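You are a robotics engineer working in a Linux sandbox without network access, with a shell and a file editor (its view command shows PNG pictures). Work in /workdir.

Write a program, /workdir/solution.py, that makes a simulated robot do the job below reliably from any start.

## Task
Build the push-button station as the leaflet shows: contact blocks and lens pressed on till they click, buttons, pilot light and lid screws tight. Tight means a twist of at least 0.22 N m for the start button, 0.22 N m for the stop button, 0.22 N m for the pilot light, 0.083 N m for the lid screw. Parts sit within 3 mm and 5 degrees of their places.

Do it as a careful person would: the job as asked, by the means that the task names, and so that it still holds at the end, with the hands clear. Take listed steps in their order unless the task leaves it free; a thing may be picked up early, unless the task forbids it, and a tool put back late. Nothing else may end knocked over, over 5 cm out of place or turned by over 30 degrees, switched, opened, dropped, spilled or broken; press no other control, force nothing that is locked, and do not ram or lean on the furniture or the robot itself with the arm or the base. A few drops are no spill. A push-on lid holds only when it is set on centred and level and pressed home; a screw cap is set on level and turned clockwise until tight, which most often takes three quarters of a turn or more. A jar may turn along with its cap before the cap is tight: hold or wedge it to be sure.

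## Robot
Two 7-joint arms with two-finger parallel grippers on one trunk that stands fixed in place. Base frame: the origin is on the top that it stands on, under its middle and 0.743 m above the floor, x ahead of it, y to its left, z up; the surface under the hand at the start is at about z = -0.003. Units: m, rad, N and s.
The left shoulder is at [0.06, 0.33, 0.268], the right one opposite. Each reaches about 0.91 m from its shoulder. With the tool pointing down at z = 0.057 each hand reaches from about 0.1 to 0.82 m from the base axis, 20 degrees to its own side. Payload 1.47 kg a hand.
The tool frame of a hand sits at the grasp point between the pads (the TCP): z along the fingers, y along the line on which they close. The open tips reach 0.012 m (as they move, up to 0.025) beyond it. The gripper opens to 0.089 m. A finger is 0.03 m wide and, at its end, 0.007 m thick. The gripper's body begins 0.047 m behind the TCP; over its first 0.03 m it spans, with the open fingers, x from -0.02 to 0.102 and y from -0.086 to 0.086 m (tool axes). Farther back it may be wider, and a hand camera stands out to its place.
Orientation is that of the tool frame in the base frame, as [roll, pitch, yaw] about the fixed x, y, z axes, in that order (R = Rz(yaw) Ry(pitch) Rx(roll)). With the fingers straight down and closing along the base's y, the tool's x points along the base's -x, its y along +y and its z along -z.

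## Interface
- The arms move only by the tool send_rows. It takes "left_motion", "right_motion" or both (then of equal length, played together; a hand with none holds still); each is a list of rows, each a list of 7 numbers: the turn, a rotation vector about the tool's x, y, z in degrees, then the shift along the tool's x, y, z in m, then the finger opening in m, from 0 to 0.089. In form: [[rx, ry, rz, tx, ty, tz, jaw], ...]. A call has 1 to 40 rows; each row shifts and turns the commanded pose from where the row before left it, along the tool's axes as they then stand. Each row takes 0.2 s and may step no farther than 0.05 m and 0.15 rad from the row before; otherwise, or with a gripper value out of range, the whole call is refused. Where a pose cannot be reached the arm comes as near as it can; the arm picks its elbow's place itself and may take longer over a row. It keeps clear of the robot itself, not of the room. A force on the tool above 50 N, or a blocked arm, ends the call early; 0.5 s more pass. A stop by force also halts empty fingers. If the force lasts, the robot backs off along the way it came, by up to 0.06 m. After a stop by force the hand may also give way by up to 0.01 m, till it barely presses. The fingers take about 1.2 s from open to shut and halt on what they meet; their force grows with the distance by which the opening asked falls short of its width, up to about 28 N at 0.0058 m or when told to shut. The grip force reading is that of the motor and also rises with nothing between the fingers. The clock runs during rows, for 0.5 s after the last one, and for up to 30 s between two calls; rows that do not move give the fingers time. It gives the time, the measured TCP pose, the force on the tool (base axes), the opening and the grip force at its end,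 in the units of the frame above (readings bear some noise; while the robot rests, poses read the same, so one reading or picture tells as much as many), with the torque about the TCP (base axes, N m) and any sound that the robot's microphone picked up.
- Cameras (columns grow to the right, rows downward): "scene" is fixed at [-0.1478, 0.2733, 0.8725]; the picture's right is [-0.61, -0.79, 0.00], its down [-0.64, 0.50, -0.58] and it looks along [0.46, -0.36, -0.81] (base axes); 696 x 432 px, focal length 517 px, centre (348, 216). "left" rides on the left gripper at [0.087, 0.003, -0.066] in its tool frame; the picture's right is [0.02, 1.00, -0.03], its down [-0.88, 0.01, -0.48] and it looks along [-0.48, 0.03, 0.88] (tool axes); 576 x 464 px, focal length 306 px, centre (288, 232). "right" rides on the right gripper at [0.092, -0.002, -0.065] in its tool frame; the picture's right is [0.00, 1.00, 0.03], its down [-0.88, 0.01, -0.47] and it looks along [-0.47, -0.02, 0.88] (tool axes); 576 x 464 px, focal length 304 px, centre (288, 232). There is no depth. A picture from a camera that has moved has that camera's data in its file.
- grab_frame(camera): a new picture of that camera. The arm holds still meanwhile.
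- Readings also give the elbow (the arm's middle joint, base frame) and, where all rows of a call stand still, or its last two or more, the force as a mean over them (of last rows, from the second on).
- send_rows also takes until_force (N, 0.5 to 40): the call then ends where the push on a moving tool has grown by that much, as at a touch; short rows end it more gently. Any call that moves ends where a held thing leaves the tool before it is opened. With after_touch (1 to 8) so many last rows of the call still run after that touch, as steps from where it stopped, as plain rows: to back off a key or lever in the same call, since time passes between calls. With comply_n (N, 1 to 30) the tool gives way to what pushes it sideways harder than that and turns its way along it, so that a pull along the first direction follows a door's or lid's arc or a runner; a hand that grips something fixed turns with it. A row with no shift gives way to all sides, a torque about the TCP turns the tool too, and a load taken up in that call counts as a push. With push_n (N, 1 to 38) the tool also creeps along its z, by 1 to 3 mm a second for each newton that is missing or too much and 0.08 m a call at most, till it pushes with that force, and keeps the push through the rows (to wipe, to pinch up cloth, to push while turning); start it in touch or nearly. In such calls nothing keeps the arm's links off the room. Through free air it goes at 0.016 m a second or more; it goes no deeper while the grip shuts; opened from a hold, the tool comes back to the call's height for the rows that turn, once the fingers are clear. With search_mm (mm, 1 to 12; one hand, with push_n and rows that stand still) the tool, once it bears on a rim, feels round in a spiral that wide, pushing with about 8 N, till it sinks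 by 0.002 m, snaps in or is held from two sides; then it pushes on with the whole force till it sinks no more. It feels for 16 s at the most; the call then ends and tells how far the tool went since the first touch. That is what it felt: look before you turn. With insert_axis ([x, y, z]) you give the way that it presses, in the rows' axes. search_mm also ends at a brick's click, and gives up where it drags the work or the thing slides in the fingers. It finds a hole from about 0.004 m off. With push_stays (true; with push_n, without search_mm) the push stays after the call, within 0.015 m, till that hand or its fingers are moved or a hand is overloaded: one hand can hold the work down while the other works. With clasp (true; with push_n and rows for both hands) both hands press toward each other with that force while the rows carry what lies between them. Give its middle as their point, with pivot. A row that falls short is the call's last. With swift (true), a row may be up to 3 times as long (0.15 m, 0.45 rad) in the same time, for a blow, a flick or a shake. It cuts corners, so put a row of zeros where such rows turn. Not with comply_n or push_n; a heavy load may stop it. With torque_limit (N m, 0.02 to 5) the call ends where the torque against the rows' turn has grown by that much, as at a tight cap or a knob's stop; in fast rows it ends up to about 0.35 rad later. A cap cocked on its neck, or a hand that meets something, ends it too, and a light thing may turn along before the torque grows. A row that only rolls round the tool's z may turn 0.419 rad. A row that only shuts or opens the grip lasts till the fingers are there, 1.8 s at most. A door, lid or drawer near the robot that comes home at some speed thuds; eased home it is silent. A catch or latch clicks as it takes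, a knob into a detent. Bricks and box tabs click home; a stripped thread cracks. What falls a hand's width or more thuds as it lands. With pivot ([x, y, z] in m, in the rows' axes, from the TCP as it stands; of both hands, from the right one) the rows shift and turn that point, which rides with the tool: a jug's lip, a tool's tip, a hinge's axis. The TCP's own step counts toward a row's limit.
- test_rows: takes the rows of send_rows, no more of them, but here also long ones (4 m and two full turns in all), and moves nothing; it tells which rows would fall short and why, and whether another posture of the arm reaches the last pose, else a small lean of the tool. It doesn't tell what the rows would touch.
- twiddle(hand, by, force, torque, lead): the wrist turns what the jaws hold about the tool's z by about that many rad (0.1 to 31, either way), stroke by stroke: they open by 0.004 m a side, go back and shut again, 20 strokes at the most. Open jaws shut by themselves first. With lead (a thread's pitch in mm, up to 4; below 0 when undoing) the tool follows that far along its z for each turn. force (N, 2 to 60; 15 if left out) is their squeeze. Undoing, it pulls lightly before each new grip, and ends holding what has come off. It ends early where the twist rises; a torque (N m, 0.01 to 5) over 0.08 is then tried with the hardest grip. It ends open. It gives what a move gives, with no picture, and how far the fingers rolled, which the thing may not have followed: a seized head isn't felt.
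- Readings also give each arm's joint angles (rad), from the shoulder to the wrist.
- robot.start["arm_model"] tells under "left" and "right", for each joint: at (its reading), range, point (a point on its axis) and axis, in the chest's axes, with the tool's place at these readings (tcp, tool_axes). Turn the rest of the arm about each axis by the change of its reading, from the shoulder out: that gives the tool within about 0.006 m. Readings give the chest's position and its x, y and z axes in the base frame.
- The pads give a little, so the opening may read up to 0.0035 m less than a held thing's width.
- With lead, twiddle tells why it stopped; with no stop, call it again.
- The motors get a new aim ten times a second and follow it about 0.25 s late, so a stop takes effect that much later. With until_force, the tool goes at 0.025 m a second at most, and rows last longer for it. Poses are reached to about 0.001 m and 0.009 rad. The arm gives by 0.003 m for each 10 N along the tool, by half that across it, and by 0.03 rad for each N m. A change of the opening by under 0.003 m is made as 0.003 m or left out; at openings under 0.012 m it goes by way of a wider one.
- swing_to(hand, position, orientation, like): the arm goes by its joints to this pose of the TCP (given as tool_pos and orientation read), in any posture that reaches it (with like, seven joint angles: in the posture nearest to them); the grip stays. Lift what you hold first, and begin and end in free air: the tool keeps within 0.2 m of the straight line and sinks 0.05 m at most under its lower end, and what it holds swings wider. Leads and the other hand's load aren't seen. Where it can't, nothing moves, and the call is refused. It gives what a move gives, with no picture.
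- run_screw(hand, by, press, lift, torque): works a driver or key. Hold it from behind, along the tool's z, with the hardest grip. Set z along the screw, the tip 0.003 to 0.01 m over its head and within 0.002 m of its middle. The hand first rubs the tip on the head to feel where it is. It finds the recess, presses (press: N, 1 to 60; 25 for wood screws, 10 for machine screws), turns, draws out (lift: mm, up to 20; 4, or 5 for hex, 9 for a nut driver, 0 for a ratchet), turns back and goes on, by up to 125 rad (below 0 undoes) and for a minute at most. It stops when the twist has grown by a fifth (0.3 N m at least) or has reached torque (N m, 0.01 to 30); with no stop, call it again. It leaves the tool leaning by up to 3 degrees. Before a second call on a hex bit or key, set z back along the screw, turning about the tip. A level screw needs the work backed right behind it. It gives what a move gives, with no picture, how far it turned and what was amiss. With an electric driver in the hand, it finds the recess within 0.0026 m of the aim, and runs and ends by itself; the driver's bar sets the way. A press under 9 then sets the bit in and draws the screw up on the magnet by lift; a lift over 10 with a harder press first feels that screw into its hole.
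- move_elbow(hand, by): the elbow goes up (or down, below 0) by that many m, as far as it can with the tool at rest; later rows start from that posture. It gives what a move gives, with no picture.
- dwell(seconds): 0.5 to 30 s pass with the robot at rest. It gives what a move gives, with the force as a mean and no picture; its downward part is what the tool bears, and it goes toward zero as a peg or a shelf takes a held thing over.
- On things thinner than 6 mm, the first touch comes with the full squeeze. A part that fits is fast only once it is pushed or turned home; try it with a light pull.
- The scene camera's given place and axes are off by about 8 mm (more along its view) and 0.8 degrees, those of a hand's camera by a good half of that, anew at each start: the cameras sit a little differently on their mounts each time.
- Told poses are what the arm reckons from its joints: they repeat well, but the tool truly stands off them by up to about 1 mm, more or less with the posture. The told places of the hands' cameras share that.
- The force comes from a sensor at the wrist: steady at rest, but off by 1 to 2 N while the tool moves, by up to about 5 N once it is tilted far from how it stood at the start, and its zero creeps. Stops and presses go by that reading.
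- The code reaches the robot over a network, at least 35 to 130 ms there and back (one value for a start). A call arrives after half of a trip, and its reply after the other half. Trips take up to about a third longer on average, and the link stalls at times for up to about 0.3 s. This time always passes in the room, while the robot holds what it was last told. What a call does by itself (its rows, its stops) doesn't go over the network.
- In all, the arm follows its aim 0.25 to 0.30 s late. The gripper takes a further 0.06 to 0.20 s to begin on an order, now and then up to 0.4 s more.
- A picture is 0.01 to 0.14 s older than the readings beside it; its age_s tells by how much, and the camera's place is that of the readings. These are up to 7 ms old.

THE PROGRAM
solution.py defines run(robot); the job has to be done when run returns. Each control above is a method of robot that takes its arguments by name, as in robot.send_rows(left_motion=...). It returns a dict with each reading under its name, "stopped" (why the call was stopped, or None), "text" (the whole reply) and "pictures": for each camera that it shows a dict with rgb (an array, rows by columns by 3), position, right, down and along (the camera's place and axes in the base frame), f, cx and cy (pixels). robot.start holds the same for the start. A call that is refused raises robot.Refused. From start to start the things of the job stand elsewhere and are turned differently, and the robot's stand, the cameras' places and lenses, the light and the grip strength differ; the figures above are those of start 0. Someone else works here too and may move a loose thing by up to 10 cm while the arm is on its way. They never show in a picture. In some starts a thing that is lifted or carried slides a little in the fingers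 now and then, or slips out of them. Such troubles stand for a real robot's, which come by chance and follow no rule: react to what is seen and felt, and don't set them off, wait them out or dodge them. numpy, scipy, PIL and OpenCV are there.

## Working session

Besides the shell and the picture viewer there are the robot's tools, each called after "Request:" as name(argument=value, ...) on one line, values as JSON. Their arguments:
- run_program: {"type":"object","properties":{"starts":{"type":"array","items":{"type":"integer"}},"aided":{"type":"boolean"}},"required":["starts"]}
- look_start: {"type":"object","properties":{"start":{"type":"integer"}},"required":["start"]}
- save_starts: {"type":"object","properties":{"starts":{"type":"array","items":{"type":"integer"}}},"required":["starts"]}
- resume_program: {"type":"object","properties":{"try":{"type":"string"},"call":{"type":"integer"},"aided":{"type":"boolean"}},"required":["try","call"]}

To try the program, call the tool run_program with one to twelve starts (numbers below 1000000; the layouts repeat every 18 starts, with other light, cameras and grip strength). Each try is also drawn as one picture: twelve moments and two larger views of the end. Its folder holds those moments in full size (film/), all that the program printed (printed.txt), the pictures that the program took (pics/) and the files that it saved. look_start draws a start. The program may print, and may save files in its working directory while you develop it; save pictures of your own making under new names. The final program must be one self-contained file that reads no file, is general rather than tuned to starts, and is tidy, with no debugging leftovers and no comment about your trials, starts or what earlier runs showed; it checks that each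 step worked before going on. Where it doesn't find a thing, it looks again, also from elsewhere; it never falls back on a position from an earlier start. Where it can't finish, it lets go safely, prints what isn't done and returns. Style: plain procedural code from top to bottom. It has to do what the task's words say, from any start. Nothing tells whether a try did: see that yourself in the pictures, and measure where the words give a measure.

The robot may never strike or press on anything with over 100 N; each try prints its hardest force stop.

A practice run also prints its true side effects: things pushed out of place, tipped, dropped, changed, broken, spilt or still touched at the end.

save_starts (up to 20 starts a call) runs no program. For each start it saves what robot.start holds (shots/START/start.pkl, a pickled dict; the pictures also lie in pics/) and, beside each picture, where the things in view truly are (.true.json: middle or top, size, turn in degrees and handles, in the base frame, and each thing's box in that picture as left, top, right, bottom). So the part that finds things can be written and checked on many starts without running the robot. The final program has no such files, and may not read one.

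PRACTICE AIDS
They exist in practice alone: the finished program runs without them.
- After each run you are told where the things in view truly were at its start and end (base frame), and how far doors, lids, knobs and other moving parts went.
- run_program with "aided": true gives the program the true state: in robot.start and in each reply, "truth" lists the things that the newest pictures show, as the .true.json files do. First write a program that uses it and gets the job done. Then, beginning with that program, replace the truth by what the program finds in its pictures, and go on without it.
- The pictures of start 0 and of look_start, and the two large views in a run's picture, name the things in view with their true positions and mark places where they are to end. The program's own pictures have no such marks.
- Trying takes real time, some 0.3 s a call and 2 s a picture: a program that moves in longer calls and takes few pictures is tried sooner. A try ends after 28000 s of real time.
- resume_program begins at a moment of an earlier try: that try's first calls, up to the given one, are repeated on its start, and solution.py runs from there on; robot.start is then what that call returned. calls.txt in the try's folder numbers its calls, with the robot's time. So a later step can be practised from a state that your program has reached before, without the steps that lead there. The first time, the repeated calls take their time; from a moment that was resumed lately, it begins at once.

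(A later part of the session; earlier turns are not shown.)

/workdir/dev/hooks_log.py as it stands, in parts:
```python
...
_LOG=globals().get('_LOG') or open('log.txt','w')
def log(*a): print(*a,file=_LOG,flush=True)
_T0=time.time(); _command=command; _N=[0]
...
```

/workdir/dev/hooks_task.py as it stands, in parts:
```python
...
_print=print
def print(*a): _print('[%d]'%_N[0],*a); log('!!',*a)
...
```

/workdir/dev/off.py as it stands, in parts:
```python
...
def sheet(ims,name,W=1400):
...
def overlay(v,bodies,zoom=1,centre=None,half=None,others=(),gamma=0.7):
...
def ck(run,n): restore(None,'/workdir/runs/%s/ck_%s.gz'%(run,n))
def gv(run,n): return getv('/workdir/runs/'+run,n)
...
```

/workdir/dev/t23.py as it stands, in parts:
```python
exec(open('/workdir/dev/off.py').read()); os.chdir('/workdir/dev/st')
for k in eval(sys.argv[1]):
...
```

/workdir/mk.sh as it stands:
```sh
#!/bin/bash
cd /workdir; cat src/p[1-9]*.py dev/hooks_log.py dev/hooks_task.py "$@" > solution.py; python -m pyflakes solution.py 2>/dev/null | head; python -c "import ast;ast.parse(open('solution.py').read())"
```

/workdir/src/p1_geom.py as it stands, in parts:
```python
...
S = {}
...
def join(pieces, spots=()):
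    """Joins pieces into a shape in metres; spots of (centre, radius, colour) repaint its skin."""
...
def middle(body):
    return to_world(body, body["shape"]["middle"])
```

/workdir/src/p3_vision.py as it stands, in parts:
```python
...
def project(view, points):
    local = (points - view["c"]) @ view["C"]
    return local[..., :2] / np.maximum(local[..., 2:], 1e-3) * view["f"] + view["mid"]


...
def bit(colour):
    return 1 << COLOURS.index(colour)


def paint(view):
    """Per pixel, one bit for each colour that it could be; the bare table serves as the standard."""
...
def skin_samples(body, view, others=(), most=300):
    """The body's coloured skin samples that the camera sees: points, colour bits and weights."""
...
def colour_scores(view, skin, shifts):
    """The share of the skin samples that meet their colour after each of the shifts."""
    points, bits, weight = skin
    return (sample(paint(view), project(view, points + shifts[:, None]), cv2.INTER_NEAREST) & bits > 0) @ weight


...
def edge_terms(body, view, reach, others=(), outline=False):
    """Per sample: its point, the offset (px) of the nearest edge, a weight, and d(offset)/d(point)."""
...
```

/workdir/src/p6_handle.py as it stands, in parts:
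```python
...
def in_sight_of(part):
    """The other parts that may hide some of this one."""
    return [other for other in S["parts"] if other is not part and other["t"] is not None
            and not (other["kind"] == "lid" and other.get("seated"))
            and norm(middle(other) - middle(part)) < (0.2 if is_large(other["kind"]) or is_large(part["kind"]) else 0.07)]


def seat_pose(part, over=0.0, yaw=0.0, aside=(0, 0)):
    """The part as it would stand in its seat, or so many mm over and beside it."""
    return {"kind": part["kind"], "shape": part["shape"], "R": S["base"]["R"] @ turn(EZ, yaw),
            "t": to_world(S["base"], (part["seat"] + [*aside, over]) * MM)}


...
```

```bash
cd /workdir && cat src/p7_task.py
```

```text
# ---------------------------------------------------------------- seating parts

def over_seat(part, body=None):
    """How far the part stands from its seat, in mm along the base's axes."""
    return to_body(S["base"], (body or part)["t"]) / MM - part["seat"]


def look_at_station(hand, part, goal):
    """Brings the held part to the goal and fits both it and the station afresh."""
    travel(hand, *tool_for(part, goal))
    view = snap(hand)
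    fit_in_hand(hand, part, view)
    refit(S["base"], [view])


def lower_in(hand, part, yaw):
    """Sets the held part into its seat as far as a light push takes it; where it catches, it tries a little aside."""
    rim, rest, limit = FITS[family(part["kind"])][:3]
    S["avoid"].append((hand, *tool_for(part, seat_pose(part, 0, yaw))))
    lookout = seat_pose(part, max(42, 60 - part["seat"][2]), yaw)
    if part["kind"] == "lid":
        sides = [seat_pose(part, 50, yaw, (0, y)) for y in (-95, 95)]
        poses, cloud = [tool_for(part, side) for side in sides], obstacles(coarse=True)
        lookout = sides[np.argmin(postures(hand, poses)[1] - [100 * path_clearance(hand, [p], [R], cloud) for p, R in poses])]
    for k in range(8):
        if k % 3 == 0:
            look_at_station(hand, part, lookout)
            move(hand, *tool_for(part, seat_pose(part, max(rim + 11, 26), yaw)))
        aside = turn(EZ, 137 * k)[:2, 0] * 0.75 * np.sqrt(k)
        descend(hand, *tool_for(part, seat_pose(part, rest, yaw, aside)), (rim - rest + 2.5) * MM, 2.5 * MM)
        if over_seat(part)[2] < limit or "snap" in S["heard"]:
            return S["avoid"].pop()
        rise(hand, max(rim + 3 - over_seat(part)[2], 3) * MM)
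    raise RuntimeError(f"the {part['kind']} did not go in")


def press(hand):
    """Pushes firmly along the fingers and eases off; tells whether something clicked."""
    for force in (30, 38):
        if "snap" not in S["heard"]:
            hold_still(hand, 6, push_n=force)
    hold_still(hand, 6, push_n=1)
    return "snap" in S["heard"]


def grips_from_above(height, width, azimuths):
    """Grips along a part's axis, with the fingertips at this height on it."""
    return [{"p": EZ * (height + pad_tip(width) + MM), "R": pointing_down(azimuth), "width": width, "cost": 0}
            for azimuth in azimuths]


def reach_over(hand, part, grip, jaw):
    """Takes the empty hand over a seated part, looks at the station and gives the grip's pose."""
    p, R = grip_pose(part, grip)
    travel(hand, p + 0.06 * EZ, R)
    set_jaw(hand, jaw)
    refit(S["base"], [snap(hand)])
    p, R = grip_pose(part, grip)
    move(hand, p + 0.03 * EZ, R)
    return p, R


def press_home(part):
    """Presses a seated block or lens with the fingertips till it clicks."""
    height, width, step = (15, 0.0, 30) if part["kind"] == "lens" else (33, 0.014, 180)
    choices = grips_from_above((height + 4) * MM * S["scale"], width, range(0, 360, step))
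    cost, hand, grip, _ = carries([part], [part], choices, obstacles([part]))[0]
    need(np.isfinite(cost), f"the {part['kind']} is out of reach")
    S["heard"] = ""
    descend(hand, *reach_over(hand, part, grip, width), beyond=8 * MM)
    clicked = press(hand)
    sunk = grip_pose(part, grip)[0][2] - tool(hand)[0][2]
    rise(hand, 0.05)
    need(clicked or sunk > 3 * MM, f"the {part['kind']} did not click")
    part["fast"] = True


def sits_well(part, views):
    """Whether the views show the part in its seat."""
    others, (_, rest, limit, _, _) = in_sight_of(part), FITS[family(part["kind"])]
    fits = [refine(seat_pose(part, over), views, (2 * MM, 2 * MM, MM, 0.02, 0.02, 0.03), others) for over in (0, min(rest, 4))]
    fit = max(fits, key=lambda fit: judge(fit, views, others))
    off = over_seat(part, fit)
    return judge(fit, views, others) > 0.22 and norm(off[:2]) < 2.5 and off[2] < limit + 0.5


def confirm_seat(hand, part):
    """Looks at the seated part from where the hand is and, in doubt, from all round."""
    part.update(seat_pose(part), seated=True)
    if part["kind"] != "lid" and sits_well(part, [snap(hand)]):
        return
    views = close_ups(hand, middle(part), 0.2 if part["kind"] == "lid" else 0.16)
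    if not sits_well(part, views):
        forget(part)
        raise RuntimeError(f"the {part['kind']} does not sit in its place")


def install(part):
    """Fetches the part and puts it into its seat."""
    look_for(part)
    kind = family(part["kind"])
    floor, symmetry = FITS[kind][3:]
    hand, yaw = fetch(part, [{**seat_pose(part, 8 * (kind == "screw"), yaw), "yaw": yaw} for yaw in range(0, 360, symmetry)], floor)
    S["heard"] = ""
    lower_in(hand, part, yaw)
    part["fast"] = press(hand) if kind in ("block", "lens") else kind not in ("button", "screw")
    let_go(hand, part, 2.5 * MM)
    if kind == "button":
        part.update(seat_pose(part), seated=True)
        roll(hand, np.degrees(-wrist_roll(hand)) - 150)
        run_down(hand, 300, 6)
        loosen(hand, 3 * MM)
    rise(hand, 0.06)
    confirm_seat(hand, part)
    if kind == "lid":
        S["base"].update(kind="box", shape=S["shapes"]["box"])


# ---------------------------------------------------------------- holding the station

def awkwardness(places, axis, tall):
    """How badly a station on these places, with its length along the axis, suits two hands."""
    ends = [places + k * 0.09 * axis for k in (1, -1)]
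    crowding = sum(np.maximum(0.15 - tall[cell_of(end)], 0) for end in ends)
    return norm((places - 0.3 * EX)[..., :2] / [0.1, 0.08]) ** 2 + 5 * axis[0] ** 2 + 100 * crowding


def place_station():
    """Moves the base between the arms if that gives the hands clearly more room."""
    base, places = S["base"], lattice([EX, EY], [0.16, 0.2], 0.01) + 0.32 * EX
    clear = np.ones(MAP_SIZE[::-1], np.uint8)
    clear[cell_of(S["fixtures"][S["fixtures"][:, 2] > S["table"] + 0.065])] = 0
    tall, room = cv2.distanceTransform(clear, cv2.DIST_L2, 5) * CELL, free_room(base)
    outline = np.vstack([lattice([EX, EY], [0.1, 0.03], 0.0099), lattice([EX, EY], [0.015, 0.043], 0.014)]) * S["scale"]
    now, goals = awkwardness(base["t"], base["R"][:, 0], tall), []
    for R in (turn(EZ, yaw) for yaw in range(0, 360, 10)):
        cost = awkwardness(places, R[:, 0], tall)
        cost[room[cell_of(places[:, None] + outline @ R.T)].min(1) < 0.018] = np.inf
        if cost.min() < 0.7 * now - 1:
            goals.append({**resting("base", R, places[cost.argmin()]), "cost": cost.min()})
    if goals:
        shift_to(base, goals)


def arm_cloud(hand, q, jaw):
    """Points on the gripper and the forearm in this posture."""
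    p, R = (value[0] for value in forward(hand, q[None])[:2])
    halves = np.vstack([np.stack(np.meshgrid(*[np.linspace(a, b, int((b - a) / 0.015) + 2) for a, b in ends.T]), -1).reshape(-1, 3)
                        for ends in gripper_boxes(jaw)])
    balls = spine(hand, q)[:, None] + 0.06 * unit(lattice(np.eye(3), [2] * 3, 1))
    return np.vstack([np.vstack([halves, halves * [1, -1, 1]]) @ R.T + p, balls.reshape(-1, 3)])


def braces(hand):
    """The ways in which this hand can hold the station by one of its ends."""
    width, found = 58.2 * MM * S["scale"], []
    for end in (-1, 1):
        for lean, height in ((-25, 32), (-35, 37), (-45, 44), (-52, 50), (70, 36)):
            R = pointing_down(90 - 90 * end, lean)
            grip = {"p": vec(86 * end, 0, height) * MM * S["scale"] - R[:, 2] * pad_tip(width), "R": R, "width": width + 0.014}
            cost = grip_costs(hand, [grip], [S["base"]], obstacles([S["base"]]))[0, 0] + abs(lean) / 60
            if np.isfinite(cost):
                q = postures(hand, [grip_pose(S["base"], grip)])[0][0]
                found.append({**grip, "hand": hand, "cost": cost, "cloud": arm_cloud(hand, q, width)})
    return found


def brace(jobs):
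    """Holds the station for one of the jobs, each a hand and the poses that it has to take; gives the job's number."""
    release()
    options, cloud, plans = {hand: braces(other_hand(hand)) for hand in {job[0] for job in jobs}}, obstacles([S["base"]]), []
    for number, (hand, poses) in enumerate(jobs):
        qs, costs = postures(hand, poses)
        if np.isfinite(costs).mean() > 0.8 and min(clearance(p, R, 0.045, cloud) for p, R in poses) > 5 * MM:
            for option in options[hand]:
                room = min(min(clearance(p, R, 0.045, option["cloud"]), arm_clearance(hand, q, option["cloud"]))
                           for q, (p, R) in zip(qs, poses))
                plans += [(np.sort(costs)[len(costs) * 2 // 3] + option["cost"] + 0.03 / room, number, option)] if room > 4 * MM else []
    need(plans, "the station cannot be held")
    _, number, option = min(plans, key=lambda plan: plan[0])
    hand, (p, R) = option["hand"], grip_pose(S["base"], option)
    back = 0.06 * unit(0.5 * EZ - R[:, 2])
    S["avoid"].append((hand, p, R))
    travel(hand, p + back, R)
    set_jaw(hand, option["width"] + 4 * MM)
    refit(S["base"], [snap(hand)])
    S["brace"] = {**option, "back": back}
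    need(not move(hand, *grip_pose(S["base"], option), step=0.01, until_force=8)["stopped"], "the holding hand met something")
    need(abs(set_jaw(hand, 0) - 57 * MM * S["scale"]) < 4 * MM, "the holding hand missed the station")
    S["avoid"].pop()
    return number


def release():
    """Lets go of the station and clears the holding hand away."""
    if S["brace"]:
        hand, back = S["brace"]["hand"], S["brace"]["back"]
        park(other_hand(hand))
        work_with(hand)
        S["brace"] = None
        loosen(hand, 8 * MM)
        move(hand, tool(hand)[0] + back, step=0.015)


# ---------------------------------------------------------------- tightening

def wrist_roll(hand):
    """The last joint's angle, counted the way that tightens."""
    arm = S["arm"][hand]
    return reading(hand, "joint angles")[6] * np.sign(arm["axis"][6] @ arm["R"][:, 2])


def roll(hand, degrees, step=23.0, rest=0, **options):
    count = int(abs(degrees) // step) + 1
    p, R = aim(hand)
    S["aim"][hand] = p, R @ turn(EZ, degrees)
    jaw = S["jaw"][hand]
    return send(hand, [[0, 0, degrees / count, 0, 0, 0, jaw]] * count + [[0] * 6 + [jaw]] * rest, **options)


def run_down(hand, span, strokes):
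    """Turns the button between the fingers till it resists, and keeps hold; gives the last stroke's turn."""
    place, start = tool(hand)[0], wrist_roll(hand)
    for stroke in range(strokes):
        if stroke:
            loosen(hand, 3 * MM)
            roll(hand, np.degrees(start - wrist_roll(hand)))
        set_jaw(hand, 0)
        move(hand, place - 3 * MM * EZ)
        stopped = roll(hand, span, 12, torque_limit=0.08)["stopped"]
        place[2] = tool(hand)[0][2]
        move(hand, place)
        if stopped:
            break
    return np.degrees(wrist_roll(hand) - start)


def wring(hand, zero, torque, rate, span):
    """Turns on in small steps till the twist reaches the torque; gives the greatest twist felt."""
    twist = greatest = 0.0
    while greatest < torque and span > 0:
        step = np.clip((torque - twist) / rate, 2.5, 9)
        roll(hand, step, rest=3)
        twist = reading(hand, "wrist_torque")[2] - zero
        greatest, span = max(greatest, twist), span - step
    return greatest


def tighten_button(part):
    width, _, foot = grip_faces(part["kind"], EZ)[0][1:4]
    width, hands = width * MM * S["scale"], [hand for hand in HANDS for _ in range(12)]
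    choices = grips_from_above(max(foot - 3, 17) * MM * S["scale"], width, range(0, 360, 30)) * 2
    strokes = [[(p, R @ turn(EZ, angle)) for angle in (0, 40, 80)] for p, R in (grip_pose(part, grip) for grip in choices)]
    number = brace(list(zip(hands, strokes)))
    hand = hands[number]
    p, R = reach_over(hand, part, choices[number], width + 9 * MM)
    need(not descend(hand, p, R, beyond=0), f"the fingers did not get to the {part['kind']}")
    hold_still(hand, 3)
    zero, start = reading(hand, "wrist_torque")[2], wrist_roll(hand)
    for _ in range(18):
        need(abs(set_jaw(hand, 0) + MM - width) < 3 * MM, f"the fingers missed the {part['kind']}")
        move(hand, p - 2 * MM * EZ)
        twist = wring(hand, zero, 0.31, 0.008, 75)
        roll(hand, -np.degrees(0.06 * twist))
        move(hand, p)
        loosen(hand, 3 * MM)
        if twist > 0.25:
            break
        roll(hand, np.degrees(start - wrist_roll(hand)))
    rise(hand, 0.06)
    need(twist > 0.25, f"the {part['kind']} did not get tight")
    part["fast"] = True


def spot_driver(places):
    """Looks for the screwdriver in its stand at these places; tells whether it is there."""
    for place in places[:2]:
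        foot = vec(*place[:2], S["table"])
        views = close_ups(nearest_hand(foot), foot + 0.15 * EZ, 0.22, (-28, -14, 0))
        stand = [{"shape": join([box(-18, 18, -18, 18, -9, 70)]), "R": np.eye(3), "t": foot}]
        fits = [refine({**S["driver"], "R": turn(EZ, yaw), "t": foot + 7 * MM * EZ}, views, LOOSE, stand,
                       reaches=(16, 12, 8, 6, 4, 3, 2, 2)) for yaw in range(0, 180, 45)]
        fit = max(fits, key=lambda fit: judge(fit, views, stand))
        if judge(fit, views, stand) > 0.35:
            S["stand"], S["handles"] = {"t": fit["t"], "R": fit["R"]}, [middle(fit)]
            S["driver"].update(S["stand"])
            map_fixtures()
            return True
    return False


def find_driver():
    """Makes sure that the screwdriver stands in its stand, and where."""
    driver = S["driver"]
    if spot_driver(S["handles"]):
        return
    if "from" in driver:
        look_for(driver)
        goals = [{**S["stand"], "R": S["stand"]["R"] @ turn(EZ, yaw), "yaw": yaw} for yaw in range(0, 360, 20)]
        hand, yaw = fetch(driver, goals, 90)
        stow_driver(hand, goals[yaw // 20])
    else:
        clear = open_ground() & (cv2.dilate(footprints(placed([driver])), disc(15)) == 0)
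        S["handles"] = likely_places("driver", np.eye(3), sweep(0.04), clear)
    need(spot_driver(S["handles"]), "the screwdriver was not found")


def stow_driver(hand, goal):
    driver, over = S["driver"], goal["R"][:, 2] * 0.082 * S["scale"]
    travel(hand, *tool_for(driver, {**goal, "t": goal["t"] + over}))
    fit_in_hand(hand, driver, snap(hand))
    p, R = tool_for(driver, goal)
    move(hand, p + 0.92 * over, R)
    move(hand, p - 0.04 * over, R, step=5 * MM, until_force=6)
    need(norm(tool(hand)[0] - p) < 0.02, "the screwdriver did not go into its stand")
    let_go(hand, driver, 6 * MM)
    del driver["from"]
    rise(hand, 0.08)


def drive(hand, screw, yaw):
    """Runs a screw in with the held screwdriver and makes sure of its twist."""
    driver = S["driver"]
    for _ in range(6):
        driver["seat"] = screw["seat"] + 17.6 * EZ
        look_at_station(hand, driver, seat_pose(driver, 24, yaw))
        move(hand, *tool_for(driver, seat_pose(driver, 8.5, yaw)), step=0.01, until_force=5)
        hold_still(hand, 3)
        zero = reading(hand, "wrist_torque")[2]
        stopped = command("run_screw", hand=hand, by=40, press=10, lift=4, torque=0.11)["stopped"]
        if stopped and over_seat(driver)[2] < 1.5:
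            hold_still(hand, 5, push_n=14)
            screw["fast"] = wring(hand, zero, 0.14, 0.005, 40) > 0.11
            hold_still(hand, 5, push_n=1)
        rise(hand, 0.02)
        if screw["fast"]:
            return
    raise RuntimeError("a screw did not get tight")


def tighten_screws(screws):
    driver, loose = S["driver"], [screw for screw in screws if not screw["fast"]]
    find_driver()
    if not loose:
        return
    hand, width = S["working"], 30.3 * MM * S["scale"]
    choices = grips_from_above(0.141 * S["scale"], width, range(0, 360, 90))
    costs = grip_costs(hand, choices, [driver, {**driver, "t": driver["t"] + 0.08 * EZ}], obstacles([driver])).sum(1) + [0, 1, 0, 1]
    need(np.isfinite(costs.min()), "the screwdriver is out of reach")
    turns = range(0, 360, 30)
    circles = [[(seat_pose(screw, 17.6)["t"] + choices[0]["p"], S["base"]["R"] @ turn(EZ, yaw) @ choices[costs.argmin()]["R"])
                for yaw in turns] for screw in loose]
    brace([(hand, sum(circles, []))])
    work_with(hand)
    pick(hand, driver, choices[costs.argmin()], 0.08 * S["scale"])
    for screw, circle in zip(loose, circles):
        drive(hand, screw, turns[postures(hand, circle)[1].argmin()])
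    stow_driver(hand, driver["from"])


# ---------------------------------------------------------------- the job

def back_off():
    """After a setback: puts back what the working hand holds and takes both hands into free air."""
    hand = S["working"]
    held = [part for part in S["parts"] if "held" in part]
    if not S["brace"] or S["brace"]["hand"] != hand:
        if not held and S["jaw"][hand] == 0:
            loosen(hand)
        move(hand, tool(hand)[0] + 0.05 * EZ * (tool(hand)[0][2] < 0.3), step=0.01)
    for part in held:
        if part is S["driver"] and part["from"]["R"][2, 2] > 0.9:
            stow_driver(hand, part["from"])
        else:
            set_down(hand, part, part["from"])
    release()


def attempt(action, *arguments):
    """Tries the action; after a setback it says why, backs off and gives False."""
    try:
        if S["shaken"]:
            back_off()
        S["shaken"] = False
        if "hint" in S["base"]:
            look_for(S["base"])
            follow_base()
        action(*arguments)
    except (RuntimeError, S["robot"].Refused) as setback:
        print("Setback:", setback)
        S["shaken"] = True
    return not S["shaken"]


def see_to(action, parts, state, tries=6):
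    """Works through the parts till each has reached the state."""
    for _ in range(tries):
        for part in parts:
            for _ in range(2):
                if not part.get(state) and not attempt(action, part):
                    part["setbacks"] = part.get("setbacks", 0) + 1
    need(all(part.get(state) for part in parts), "a step failed again and again")


def build():
    survey()
    for parts in S["steps"]:
        kind = family(parts[0]["kind"])
        if kind in ("block", "grommet", "lid"):
            attempt(place_station) or attempt(place_station)
        see_to(install, parts, "seated", 4)
        if kind == "screw":
            need(any(attempt(tighten_screws, parts) for _ in range(4)), "the screwdriver's work failed again and again")
        else:
            see_to(tighten_button if kind == "button" else press_home, parts, "fast", 2)
        release()


def run(robot):
    begin(robot)
    try:
        build()
    except (RuntimeError, robot.Refused) as reason:
        print("Stopped:", reason)
    any(attempt(park, S["working"]) for _ in range(2))
    undone = [part["kind"] for part in S["parts"][1:-1] if not (part.get("seated") and part["fast"])]
    print("Not done: " + ", ".join(undone) if undone else "The station is built.")
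```

```bash
cd /workdir && python - <<'E'
s=open('dev/hooks_log.py').read()
s=s.replace("def log(*a): print(*a,file=_LOG,flush=True)","def log(*a): _LOG.write(' '.join(map(str,a))+'\\n'); _LOG.flush()")
open('dev/hooks_log.py','w').write(s)
s=open('dev/hooks_task.py').read()
s+='''
def _guard(f):
    def g(robot):
        try: f(robot)
        except Exception:
            import traceback; log(traceback.format_exc()); _print('CRASH')
    return g
run=_guard(run)
'''
open('dev/hooks_task.py','w').write(s)
E
./mk.sh; cat lg.sh lq.sh; ls runs | tail -5; df -h . | tail -1
```

```text
#!/bin/bash
# compact log view: lg.sh run [from] [to]
sed -n "${2:-1},${3:-\$}p" /workdir/runs/$1/log.txt | sed -E "s/send_rows/sr/; s/'until_force'/uf/; s/\{\} //; s/ q \[[^]]*\]//; s/np.float64//g; s/\{'position[^}]*\} //; s/, /,/g" | cut -c1-${W:-230}
#!/bin/bash
W=330 /workdir/lg.sh "$@" | sed -E 's/ T \[[^]]*\]//' | grep -v -E "swing_to [lr]|^[0-9]+ [0-9./]+ sr . [0-9]+ \[[^]]*\] F \[-?0\.[0-9],-?0\.[0-9],-?0\.[0-9]\] w [0-9.]+ g [0-9.]+$" | awk '/^   # [-0-9.]+ \[/{printf "%s",$0; next}{printf "\n%s",$0}'; echo
036_start14
037_start0
037_start13
037_start14
037_start8
/dev/vda        252G  3.3G   78G   4% /
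```

Request:
run_program(starts=[0], aided=true)

```text
start 0: the program ran to its end; ended at 5447 s after 3028 calls; force stops 0; side effects: none; picture: runs/038_start0/film.png
truly, at the start (base frame, m): button box base middle [0.339, -0.104, 0.024], turned -98.0 degrees; cable grommet middle [0.334, 0.081, 0.006], turned -97.0 degrees; blanking grommet middle [0.457, -0.252, 0.006], turned -76.0 degrees; button box lid middle [0.373, 0.236, 0.015], turned -158.0 degrees; green legend plate middle [0.515, -0.371, -0.001], turned 177.0 degrees; red legend plate middle [0.384, -0.471, -0.001], turned -113.0 degrees; white legend plate middle [0.262, -0.249, -0.001], turned -119.0 degrees; green contact block middle [0.375, -0.3, 0.003], turned 163.0 degrees; green contact block middle [0.223, 0.121, 0.003], turned 79.0 degrees; red contact block middle [0.477, 0.1, 0.003], turned 89.0 degrees; red contact block middle [0.445, -0.141, 0.003], turned 160.0 degrees; white contact block middle [0.186, 0.012, 0.003], turned 127.0 degrees; blue contact block middle [0.429, -0.046, 0.003], turned -178.0 degrees; start button middle [0.209, -0.556, 0.013], turned -30.0 degrees; stop button middle [0.431, -0.365, 0.014], turned -80.0 degrees; pilot light middle [0.159, -0.406, 0.013], turned 155.0 degrees
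truly, at the end (base frame, m): button box base middle [0.269, -0.007, 0.024], turned -90.0 degrees; cable grommet middle [0.334, 0.081, 0.006], turned -97.0 degrees; blanking grommet middle [0.457, -0.252, 0.006], turned -76.0 degrees; button box lid middle [0.373, 0.236, 0.015], turned -158.0 degrees; red legend plate middle [0.384, -0.471, -0.001], turned -113.0 degrees; white legend plate middle [0.262, -0.249, -0.001], turned -119.0 degrees; green contact block middle [0.273, 0.057, 0.019], turned -90.0 degrees; green contact block middle [0.273, 0.031, 0.019], turned 90.0 degrees; red contact block middle [0.273, 0.006, 0.019], turned 90.0 degrees; red contact block middle [0.273, -0.019, 0.019], turned 90.0 degrees; white contact block middle [0.272, -0.045, 0.019], turned 90.0 degrees; blue contact block middle [0.394, -0.134, 0.015], turned 90.0 degrees; stop button middle [0.431, -0.365, 0.014], turned -80.0 degrees; pilot light middle [0.159, -0.406, 0.013], turned 155.0 degrees; amber lens middle [0.181, 0.155, 0.004], turned 25.0 degrees; lid screw middle [0.48, -0.07, 0.001], turned -171.0 degrees
[158] Setback: the green block does not sit in its place
[265] Setback: the green block was not found
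[312] Setback: the red block does not sit in its place
[417] Setback: the red block was not found
[464] Setback: the red block does not sit in its place
[564] Setback: the red block was not found
[608] Setback: the white block does not sit in its place
[711] Setback: the white block was not found
[743] Setback: the base is not where it was
[820] Setback: the base was not found
[889] Setback: the base was not found
[958] Setback: the base was not found
[1027] Setback: the base was not found
[1096] Setback: the base was not found
[1165] Setback: the base was not found
[1234] Setback: the base was not found
[1303] Setback: the base was not found
[1372] Setback: the base was not found
[1441] Setback: the base was not found
[1510] Setback: the base was not found
[1579] Setback: the base was not found
[1648] Setback: the base was not found
[1717] Setback: the base was not found
[1786] Setback: the base was not found
[1855] Setback: the base was not found
[1924] Setback: the base was not found
[1993] Setback: the base was not found
[2062] Setback: the base was not found
[2131] Setback: the base was not found
[2200] Setback: the base was not found
[2269] Setback: the base was not found
[2338] Setback: the base was not found
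[2407] Setback: the base was not found
[2476] Setback: the base was not found
[2545] Setback: the base was not found
[2614] Setback: the base was not found
[2683] Setback: the base was not found
[2752] Setback: the base was not found
[2821] Setback: the base was not found
[2890] Setback: the base was not found
[2890] Stopped: a step failed again and again
[2959] Setback: the base was not found
[3028] Setback: the base was not found
[3028] Not done: green block, red block, red block, white block, blue block, black grommet, white grommet, lid, green plate, red plate, white plate, start button, pilot button, stop button, screw, screw, lens
```

```bash
cd /workdir && grep -n -E "^==|^   #|^!!" runs/038_start0/log.txt | sed -n 1,90p | cut -c1-200
```

```text
41:== calibrate  cpu 8
63:   # inspect pilot button [157.8, -404.8, 12.5] 0.41 [157.7, -406.0, 12.5] [0.0, 0.0, 1.0] cpu 0.8
86:== place_station  cpu 60
87:   # take base 1.03 right [337.6, -105.0, 23.4] grip [0.0, 0.0, 27.1] w 56.5 lean 0 0 to [270.0, -20.0, -3.6]
93:   # refit base [-0.0, 0.3, 0.5] 0.1 0.54
101:   # inhand base [0.2, 0.0, 0.3] [0.2, -0.2, 0.3] 0.32
107:   # refit base [-0.2, 0.1, 0.4] 0.0 0.53
109:== install green block cpu 62
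110:   # plancpu 1.7
111:   # take green block 6.62 right [373.8, -301.1, 2.0] grip [-24.2, 0.0, 32.4] w 34.9 lean 34 56 to [366.0, -214.0, -3.6]
115:   # refit green block [-1.6, 1.5, 0.1] -0.5 0.7
125:   # inhand green block [-0.2, -0.2, -0.2] [-0.0, 2.2, -0.0] 0.49
131:   # refit green block [0.6, -1.2, -0.0] -0.4 0.66
132:   # plancpu 0.4
133:   # take green block 2.11 right [366.9, -215.2, 14.4] grip [0.0, 4.0, 46.5] w 11.1 lean 0 0 to 180
137:   # refit green block [0.2, -0.8, -0.0] 0.5 0.66
147:   # inhand green block [0.2, 0.1, 0.2] [-0.0, 1.1, 0.0] 0.42
148:   # refit base [0.3, -0.5, -0.1] 0.0 0.53
152:   # over green block [0.4, -0.3, 1.5] 
158:   # over green block [0.2, -1.1, 0.3] seen
159:   # sits green block True 1 0.69
161:== install green block cpu 65
162:   # plancpu 2.1
163:   # take green block 9.49 left [222.3, 119.5, 1.7] grip [-23.9, 0.0, 31.1] w 34.9 lean 26 64 to [142.0, -104.0, -3.6]
169:   # refit green block [0.9, 1.1, -0.1] -0.1 0.61
179:   # inhand green block [-0.1, -0.1, -0.1] [-0.0, -0.1, -0.0] 0.6
185:   # refit green block [-0.2, 0.1, -0.0] -0.4 0.73
186:   # plancpu 0.4
187:   # take green block 3.96 left [141.9, -103.4, 15.5] grip [0.0, 0.0, 46.5] w 11.1 lean 0 0 to 0
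191:   # refit green block [-0.0, 0.1, -0.0] 0.3 0.65
199:   # inhand green block [-0.1, 0.3, -0.1] [0.0, -0.5, 0.1] 0.49
200:   # refit base [-0.6, 1.1, -0.7] -0.1 0.51
204:   # over green block [0.4, 0.6, 2.3] 
210:   # over green block [-0.8, -0.3, 0.2] seen
211:   # sits green block False 1 0.15
218:   # over green block [-0.8, -0.7, 3.0] seen
219:   # sits green block False 3 0.13
220:!! Setback: the green block does not sit in its place
222:== install green block cpu 69
262:   # inspect green block [514.4, -352.7, 14.5] 0.19 [513.9, -372.9, 2.0] [-1.0, 0.0, 0.0] cpu 2.8
275:   # inspect green block [495.6, -373.6, 13.9] 0.16 [513.8, -375.0, 1.9] [-1.0, 0.0, 0.0] cpu 2.5
310:   # inspect green block [515.9, -391.9, 15.0] 0.17 [510.1, -374.1, 1.9] [-1.0, 0.0, 0.0] cpu 2.7
323:   # inspect green block [518.0, -349.3, 15.0] 0.18 [514.1, -372.4, 1.9] [-1.0, -0.0, 0.0] cpu 2.6
334:   # inspect green block [502.0, -376.7, 15.0] 0.19 [509.7, -373.1, 1.8] [-1.0, 0.0, -0.0] cpu 2.4
335:!! Setback: the green block was not found
337:== install red block cpu 90
339:   # plancpu 2.4
340:   # take red block 4.97 left [476.6, 99.6, 2.2] grip [-24.0, 0.0, 26.7] w 34.9 lean 26 64 to [444.0, 80.0, -3.6]
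346:   # refit red block [0.7, -0.1, -0.1] -0.3 0.64
356:   # inhand red block [0.6, 0.0, 0.5] [-0.0, 0.3, 0.0] 0.6
362:   # refit red block [0.4, 0.4, -0.0] -0.0 0.69
363:   # plancpu 0.4
364:   # take red block 1.17 left [444.4, 79.9, 15.6] grip [0.0, -4.0, 46.5] w 11.1 lean 0 0 to 0
370:   # refit red block [-0.2, -0.0, -0.0] 0.2 0.68
378:   # inhand red block [0.1, 0.1, 0.1] [0.0, 0.2, 0.0] 0.51
379:   # refit base [-0.3, 3.5, -0.4] 0.0 0.47
383:   # over red block [0.2, 0.5, 2.6] 
390:   # over red block [0.1, -0.7, 0.3] seen
391:   # sits red block False 1 0.18
398:   # over red block [-0.1, -0.7, 4.5] seen
399:   # sits red block False 3 0.17
400:!! Setback: the red block does not sit in its place
402:== install red block cpu 94
417:   # inspect red block [435.7, -134.2, 13.8] 0.14 [444.3, -142.1, 1.9] [-1.0, -0.0, -0.0] cpu 2.0
449:   # inspect red block [367.2, -466.0, 15.0] 0.12 [373.9, -465.4, 1.9] [-1.0, -0.0, -0.0] cpu 2.6
458:   # inspect red block [448.4, -153.5, 15.0] 0.2 [444.1, -140.6, 3.5] [-1.0, -0.02, 0.08] cpu 2.2
467:   # inspect red block [372.4, -455.9, 15.0] 0.14 [376.0, -471.0, 1.9] [-1.0, 0.0, 0.0] cpu 2.5
498:   # inspect red block [443.8, -126.6, 15.0] 0.23 [443.5, -141.6, 4.2] [-0.98, -0.01, -0.21] cpu 2.1
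507:   # inspect red block [380.2, -454.9, 15.0] 0.16 [378.6, -465.8, 1.8] [-1.0, 0.0, 0.0] cpu 2.3
514:   # inspect red block [439.5, -157.3, 15.0] 0.18 [443.0, -140.0, 5.2] [-1.0, 0.0, -0.08] cpu 1.9
515:!! Setback: the red block was not found
517:== install red block cpu 126
519:   # plancpu 2.1
520:   # take red block 5.79 left [444.3, -142.1, 2.0] grip [-23.2, 0.0, 23.6] w 34.9 lean 18 72 to [434.0, 62.0, -3.6]
527:   # refit red block [1.0, 1.0, -0.0] -0.1 0.6
537:   # inhand red block [0.2, 0.1, 0.2] [0.0, 0.9, 0.0] 0.58
543:   # refit red block [0.3, -0.0, -0.0] 0.1 0.62
544:   # plancpu 0.5
545:   # take red block 1.17 left [434.2, 61.8, 15.6] grip [0.0, -4.0, 46.5] w 11.1 lean 0 0 to 0
551:   # refit red block [0.0, -0.0, -0.0] 0.2 0.7
559:   # inhand red block [-1.2, -0.0, 3.6] [-0.0, -1.2, 0.0] 0.5
560:   # refit base [-0.1, 3.0, 0.2] -0.2 0.41
564:   # over red block [-0.0, -0.4, 1.0] 
570:   # over red block [-0.3, 0.4, 0.0] seen
571:   # sits red block False 1 0.15
578:   # over red block [-0.2, 0.4, 4.3] seen
579:   # sits red block False 3 0.18
580:!! Setback: the red block does not sit in its place
582:== install red block cpu 131
621:   # inspect red block [327.3, -618.9, 15.0] 0.0 [313.4, -633.0, 1.9] [-1.0, 0.0, 0.0] cpu 2.3
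```

```bash
cd /workdir && cat dev/off.py dev/vw.py dev/sub.py; du -sh runs/038_start0
```

```text
import pickle,glob,os,sys,time
for f in ('p1_geom','p2_parts','p3_vision','p4_motion','p5_survey','p6_handle','p7_task'):
    exec(compile(open('/workdir/src/%s.py'%f).read(),f,'exec'))
class Rb: pass
def load_run(d,start=None):
    r=Rb(); r.start=pickle.load(open(start or d+'/start.pkl','rb')); begin(r)
    vs=[]
    for f in sorted(glob.glob(d+'/v*.pkl')):
        v=make_view(*pickle.load(open(f,'rb'))); v['name']=f[-8:-4]
        t=f[:-9]+'t'+f[-8:]
        if os.path.exists(t): v['truth']=pickle.load(open(t,'rb'))
        vs.append(v)
    return vs
RUNS={0:'/workdir/runs/007_start0',**{k:'/workdir/runs/009_start%d'%k for k in (1,2,3,4,5,6,7,11,12,13,14,17)}}
def sheet(ims,name,W=1400):
    rows=[[]]
    for im in ims:
        im=im[:,:W]
        if im.ndim==2: im=np.dstack([im]*3)
        if sum(i.shape[1] for i in rows[-1])+im.shape[1]>W: rows.append([])
        rows[-1].append(im)
    out=[]
    for r in rows:
        H=max(i.shape[0] for i in r); r=np.hstack([cv2.copyMakeBorder(i,0,H-i.shape[0],0,0,0) for i in r]); out.append(cv2.copyMakeBorder(r,0,0,0,W-r.shape[1],0))
    cv2.imwrite('/workdir/v/'+name+'.png',np.vstack(out)[:,:,::-1])
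def load_ck(path):
    d=pickle.load(open(path,'rb')); d.pop('N'); S.update(d); S['shapes']=kit_shapes()
    for p in S['parts']: p['shape']=S['shapes'][p['kind']]
def mm(v): return np.round(np.asarray(v)*1000,1).tolist()
def getv(d,n): return make_view(*pickle.load(open('%s/v%04d.pkl'%(d,n),'rb')))
def overlay(v,bodies,zoom=1,centre=None,half=None,others=(),gamma=0.7):
    im=(255*(v['rgb']/255.)**gamma).astype(np.uint8)
    x0=y0=0
    if centre is not None:
        c=project(v,np.array(centre)); x0,y0=int(np.clip(c[0]-half,0,576-2*half)),int(np.clip(c[1]-half,0,464-2*half)); im=im[y0:y0+2*half,x0:x0+2*half]
    im=cv2.resize(im,None,fx=zoom,fy=zoom,interpolation=cv2.INTER_CUBIC)
    for b in bodies:
        _,px,_=edge_samples(b,v,[o for o in others if o is not b])
        for u in (px-[x0,y0]+0.5)*zoom-0.5:
            u=np.round(u).astype(int)
            if 0<=u[0]<im.shape[1] and 0<=u[1]<im.shape[0]: im[u[1],u[0]]=(0,255,255)
    return im
def rdir(k): return '/workdir/runs/%s_start%d'%('034' if 1<=k<=9 else '035',k)
NAMES={'button box base':'base','button box lid':'lid','cable grommet':'black grommet','blanking grommet':'white grommet','pilot light':'pilot button','amber lens':'lens','lid screw':'screw','red screwdriver':'driver'}
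def truths(k):
    out={}
    for f in sorted(glob.glob(rdir(k)+'/t*.pkl')):
        for t in pickle.load(open(f,'rb')):
            t['kind']=NAMES.get(t['name'],t['name'].replace('contact ','').replace('legend ','')); out[(t['name'],round(t['centre'][0],2),round(t['centre'][1],2))]=t
    return list(out.values())
def load(k,ck='survey'):
    d=rdir(k); load_ck(d+'/ck_%s.pkl'%ck); N=pickle.load(open(d+'/ck_survey.pkl','rb'))['N']
    ns=sorted(int(f[-8:-4]) for f in glob.glob(d+'/v*.pkl')); vs=[]
    for n in ns: v=getv(d,n); v['n']=n; vs.append(v)
    return [v for v in vs if v['n']<=N],[v for v in vs if v['n']>N]

def load_new(k):
    """old survey checkpoint -> new structure"""
    S.clear(); r=Rb(); r.Refused=KeyError; r.start=pickle.load(open(rdir(k)+'/start.pkl','rb')); begin(r); P=S['parts']; sh=S['shapes']
    vs,cl=load(k); old=S['parts']; S['parts']=P; S['shapes']=sh
    for p in P:
        for o in old:
            if o['kind']==p['kind'] and not o.get('used') and o['t'] is not None: o['used']=1; p.update(t=o['t'],R=o['R'],mark=o['mark']); break
    return vs,cl
_s=open('/workdir/dev/hooks_log.py').read(); _N=[0]
exec(_s[_s.index('class _P'):_s.index('def mm(')])
def log(*a): pass
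def ck(run,n): restore(None,'/workdir/runs/%s/ck_%s.gz'%(run,n))
def gv(run,n): return getv('/workdir/runs/'+run,n)
def plan_pic(vs=None,z=1):
    """top view: orthophoto, fixture heights, parts"""
    im=np.zeros(MAP_SIZE[::-1]+(3,),np.float32); w=np.full(MAP_SIZE[::-1],1e-9)
    for v in vs or []:
        k=(on_map(v,beside_fingers(v),S['table'])>0)*(norm((cell_points()-v['c'])[...,:2])+0.03)**-8
        im+=np.dstack([on_map(v,v['rgb'][...,c],S['table']) for c in range(3)])*k[...,None]; w+=k
    im=np.uint8(255*(im/w[...,None]/255)**.7); F=S['fixtures']; F=F[np.argsort(F[:,2])]
    im[cell_of(F)]=cv2.applyColorMap(np.uint8(np.clip((F[:,2]-S['table'])/0.1,0,1)*255)[:,None],cv2.COLORMAP_JET)[:,0,::-1]
    f=footprints(placed()); im[f>cv2.erode(f,disc(1))]=255
    return cv2.resize(np.ascontiguousarray(im[110:690,60:440].transpose(1,0,2)[::-1,::-1]),None,fx=z,fy=z)
# vw.py run cols scale crop n n n
import sys,pickle,cv2,numpy as np
d='/workdir/runs/'+sys.argv[1]; cols=int(sys.argv[2]); sc=float(sys.argv[3]); crop=sys.argv[4]
ims=[]
for n in sys.argv[5:]:
    im=np.array(pickle.load(open('%s/v%04d.pkl'%(d,int(n)),'rb'))[0]['rgb'],np.uint8)[:,:,::-1]
    im=(255*(im/255.)**0.7).astype(np.uint8)
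    if crop!='-':
        x0,y0,x1,y1=map(int,crop.split(',')); im=im[y0:y1,x0:x1]
    im=cv2.resize(im,None,fx=sc,fy=sc,interpolation=cv2.INTER_CUBIC if sc>1 else cv2.INTER_AREA); cv2.putText(im,n,(3,14),0,0.5,(0,255,255),1); ims.append(im)
while len(ims)%cols: ims.append(ims[0]*0)
cv2.imwrite('/workdir/v/a.png',np.vstack([np.hstack(ims[i:i+cols]) for i in range(0,len(ims),cols)]))
def sub(f,a,b):
    import glob
    f=glob.glob('/workdir/src/%s*'%f)[0] if len(f)==2 else f
    s=open(f).read(); assert s.count(a)==1,(f,a,s.count(a)); open(f,'w').write(s.replace(a,b))
def redef(name,new):
    """replace a top-level function in whichever source file has it"""
    import glob,re
    for f in glob.glob('/workdir/src/p*.py'):
        s=open(f).read(); m=re.search(r'^def %s\(.*?(?=^(?:def |# ---|[A-Z_]+ = )|\Z)'%name,s,re.S|re.M)
        if m:
            tail='\n\n' if m.end()<len(s) else ''
            open(f,'w').write(s[:m.start()]+(new.strip('\n')+'\n'+tail if new.strip() else '')+s[m.end():]); return
    raise KeyError(name)
1.5G	runs/038_start0
```

```bash
cd /workdir && W=200 ./lg.sh 038_start0 186 221; ls runs/038_start0 | grep ck_ | tr '\n' ' '
```

```text
   # plancpu 0.4
   # take green block 3.96 left [141.9,-103.4,15.5] grip [0.0,0.0,46.5] w 11.1 lean 0 0 to 0
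135 260.8/237 swing_to l 0 [141.8,-102.8,109.1] F [0.2,-0.1,0.0] T [0.02,0.03,0.0] w 0.0452 g 0.0
136 261.9/237 sr l 1 [141.9,-102.9,109.2] F [0.1,-0.2,-0.1] T [0.03,0.01,0.0] w 0.0232 g 0.0
137 snap left 238
   # refit green block [-0.0,0.1,-0.0] 0.3 0.65
138 262.8/238 sr l 1 [142.0,-102.9,89.4] F [-0.1,-0.1,0.4] T [0.01,-0.02,0.01] w 0.0232 g 0.1
139 265.1/239 sr l 5 {uf: 7.0} [141.5,-102.6,47.2] F [-0.1,0.2,0.0] T [-0.03,-0.01,0.0] w 0.0232 g 0.2
140 266.5/240 sr l 4 {uf: 4.0} [142.5,-103.4,43.7] F [-0.3,-0.1,0.4] T [0.01,-0.05,0.01] w 0.0232 g 0.0
141 267.9/241 sr l 1 [142.5,-103.5,43.7] F [-0.2,-0.1,0.2] T [0.0,-0.03,0.01] w 0.0112 g 27.7
142 269.2/242 sr l 3 [142.3,-103.0,94.0] F [-0.3,0.1,0.0] T [-0.02,-0.04,0.0] w 0.0112 g 28.1
143 272.4/246 swing_to l 0 [273.3,17.9,102.5] F [-0.1,0.0,0.0] T [0.0,-0.01,0.01] w 0.0112 g 28.5
144 snap left 246
   # inhand green block [-0.1,0.3,-0.1] [0.0,-0.5,0.1] 0.49
   # refit base [-0.6,1.1,-0.7] -0.1 0.51
145 273.5/247 sr l 1 [272.6,19.5,72.7] F [-0.1,0.7,0.0] T [-0.1,-0.01,0.01] w 0.0112 g 27.7
146 274.7/248 sr l 2 {uf: 7.0} [272.8,19.5,56.7] F [0.0,0.1,0.4] T [-0.02,0.0,0.01] w 0.0112 g 27.6
147 277.5/251 sr l 9 {uf: 4.0} [273.2,18.8,49.1] F [0.1,0.0,0.6] T [-0.01,0.01,0.0] w 0.0112 g 28.4 stopped in row 9 (left hand): TOUCH
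   # over green block [0.4,0.6,2.3] 
148 279.3/253 sr l 6 {'push_n': 30} [275.4,15.6,47.6] F [-3.4,7.2,31.0] T [0.14,0.3,-0.02] w 0.0112 g 27.7 heard: snap
149 281.1/255 sr l 6 {'push_n': 1} [273.2,19.5,47.7] F [-0.2,0.2,0.1] T [-0.12,0.05,-0.02] w 0.0112 g 28.2
150 282.2/256 sr l 1 [273.3,19.2,46.8] F [0.1,0.3,-0.1] T [-0.02,0.05,0.01] w 0.0172 g 0.1
151 283.6/256 sr l 3 [273.6,19.0,107.5] F [0.0,0.3,-0.1] T [-0.04,0.0,-0.01] w 0.0172 g 0.2
152 snap left 257
   # over green block [-0.8,-0.3,0.2] seen
   # sits green block False 1 0.15
153 284.5/258 sr l 1 [262.5,27.6,94.0] F [0.2,-0.1,0.0] T [0.02,0.03,0.0] w 0.0172 g 0.1
154 snap left 258
155 288.5/260 swing_to l 0 [286.5,14.5,94.5] F [0.0,0.1,0.1] T [-0.01,-0.01,0.0] w 0.0172 g 0.0
156 snap left 260
157 290.3/262 swing_to l 0 [286.4,24.2,93.7] F [0.3,0.3,0.3] T [-0.04,0.04,0.0] w 0.0172 g 0.0
158 snap left 262
   # over green block [-0.8,-0.7,3.0] seen
   # sits green block False 3 0.13
!! Setback: the green block does not sit in its place
CHECKPOINT 158
ck_1027.gz ck_1096.gz ck_115.gz ck_1165.gz ck_1234.gz ck_1303.gz ck_1372.gz ck_1441.gz ck_1510.gz ck_1579.gz ck_158.gz ck_1648.gz ck_1717.gz ck_1786.gz ck_1855.gz ck_1924.gz ck_1993.gz ck_2062.gz ck_2131.gz ck_2200.gz ck_2269.gz ck_2338.gz ck_2407.gz ck_2476.gz ck_2545.gz ck_2614.gz ck_265.gz ck_2683.gz ck_2752.gz ck_2821.gz ck_2890.gz ck_2959.gz ck_312.gz ck_417.gz ck_464.gz ck_564.gz ck_608.gz ck_61.gz ck_711.gz ck_743.gz ck_78.gz ck_820.gz ck_889.gz ck_958.gz 
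```

```bash
cd /workdir && export OMP_NUM_THREADS=1 OPENBLAS_NUM_THREADS=1 && cat > dev/t30.py <<'E'
exec(open('/workdir/dev/off.py').read())
run='038_start0'
ck(run,158)
p=S['steps'][0][1]; p.update(seat_pose(p),seated=True)
ims=[]
for n in (115,152,154,156):
    v=gv(run,n); o=in_sight_of(p)
    ims.append(overlay(v,[p],3,middle(p),70,o))
    pt=paint(v); c=project(v,middle(p)); x0,y0=int(np.clip(c[0]-70,0,576-140)),int(np.clip(c[1]-70,0,464-140))
    ims.append(cv2.resize(np.uint8((pt&bit('green')>0)*255)[y0:y0+140,x0:x0+140],None,fx=2,fy=2,interpolation=0))
    w=edge_terms(p,v,3,o)[2]; print(n,len(w),w.mean(),colour_scores(v,skin_samples(p,v,o),np.zeros((1,3))),len(skin_samples(p,v,o)[0]),[x['kind'] for x in o])
sheet(ims,'a')
E
python dev/t30.py
```

```text
115 169 0.04591965082039805 [0.29390421] 52 ['base', 'green block']
152 146 0.17123184115824358 [0.47271649] 52 ['base', 'green block']
154 148 0.1688557735867279 [0.43878159] 56 ['base', 'green block']
156 187 0.14258334086493077 [0.59811731] 68 ['base', 'green block']
```

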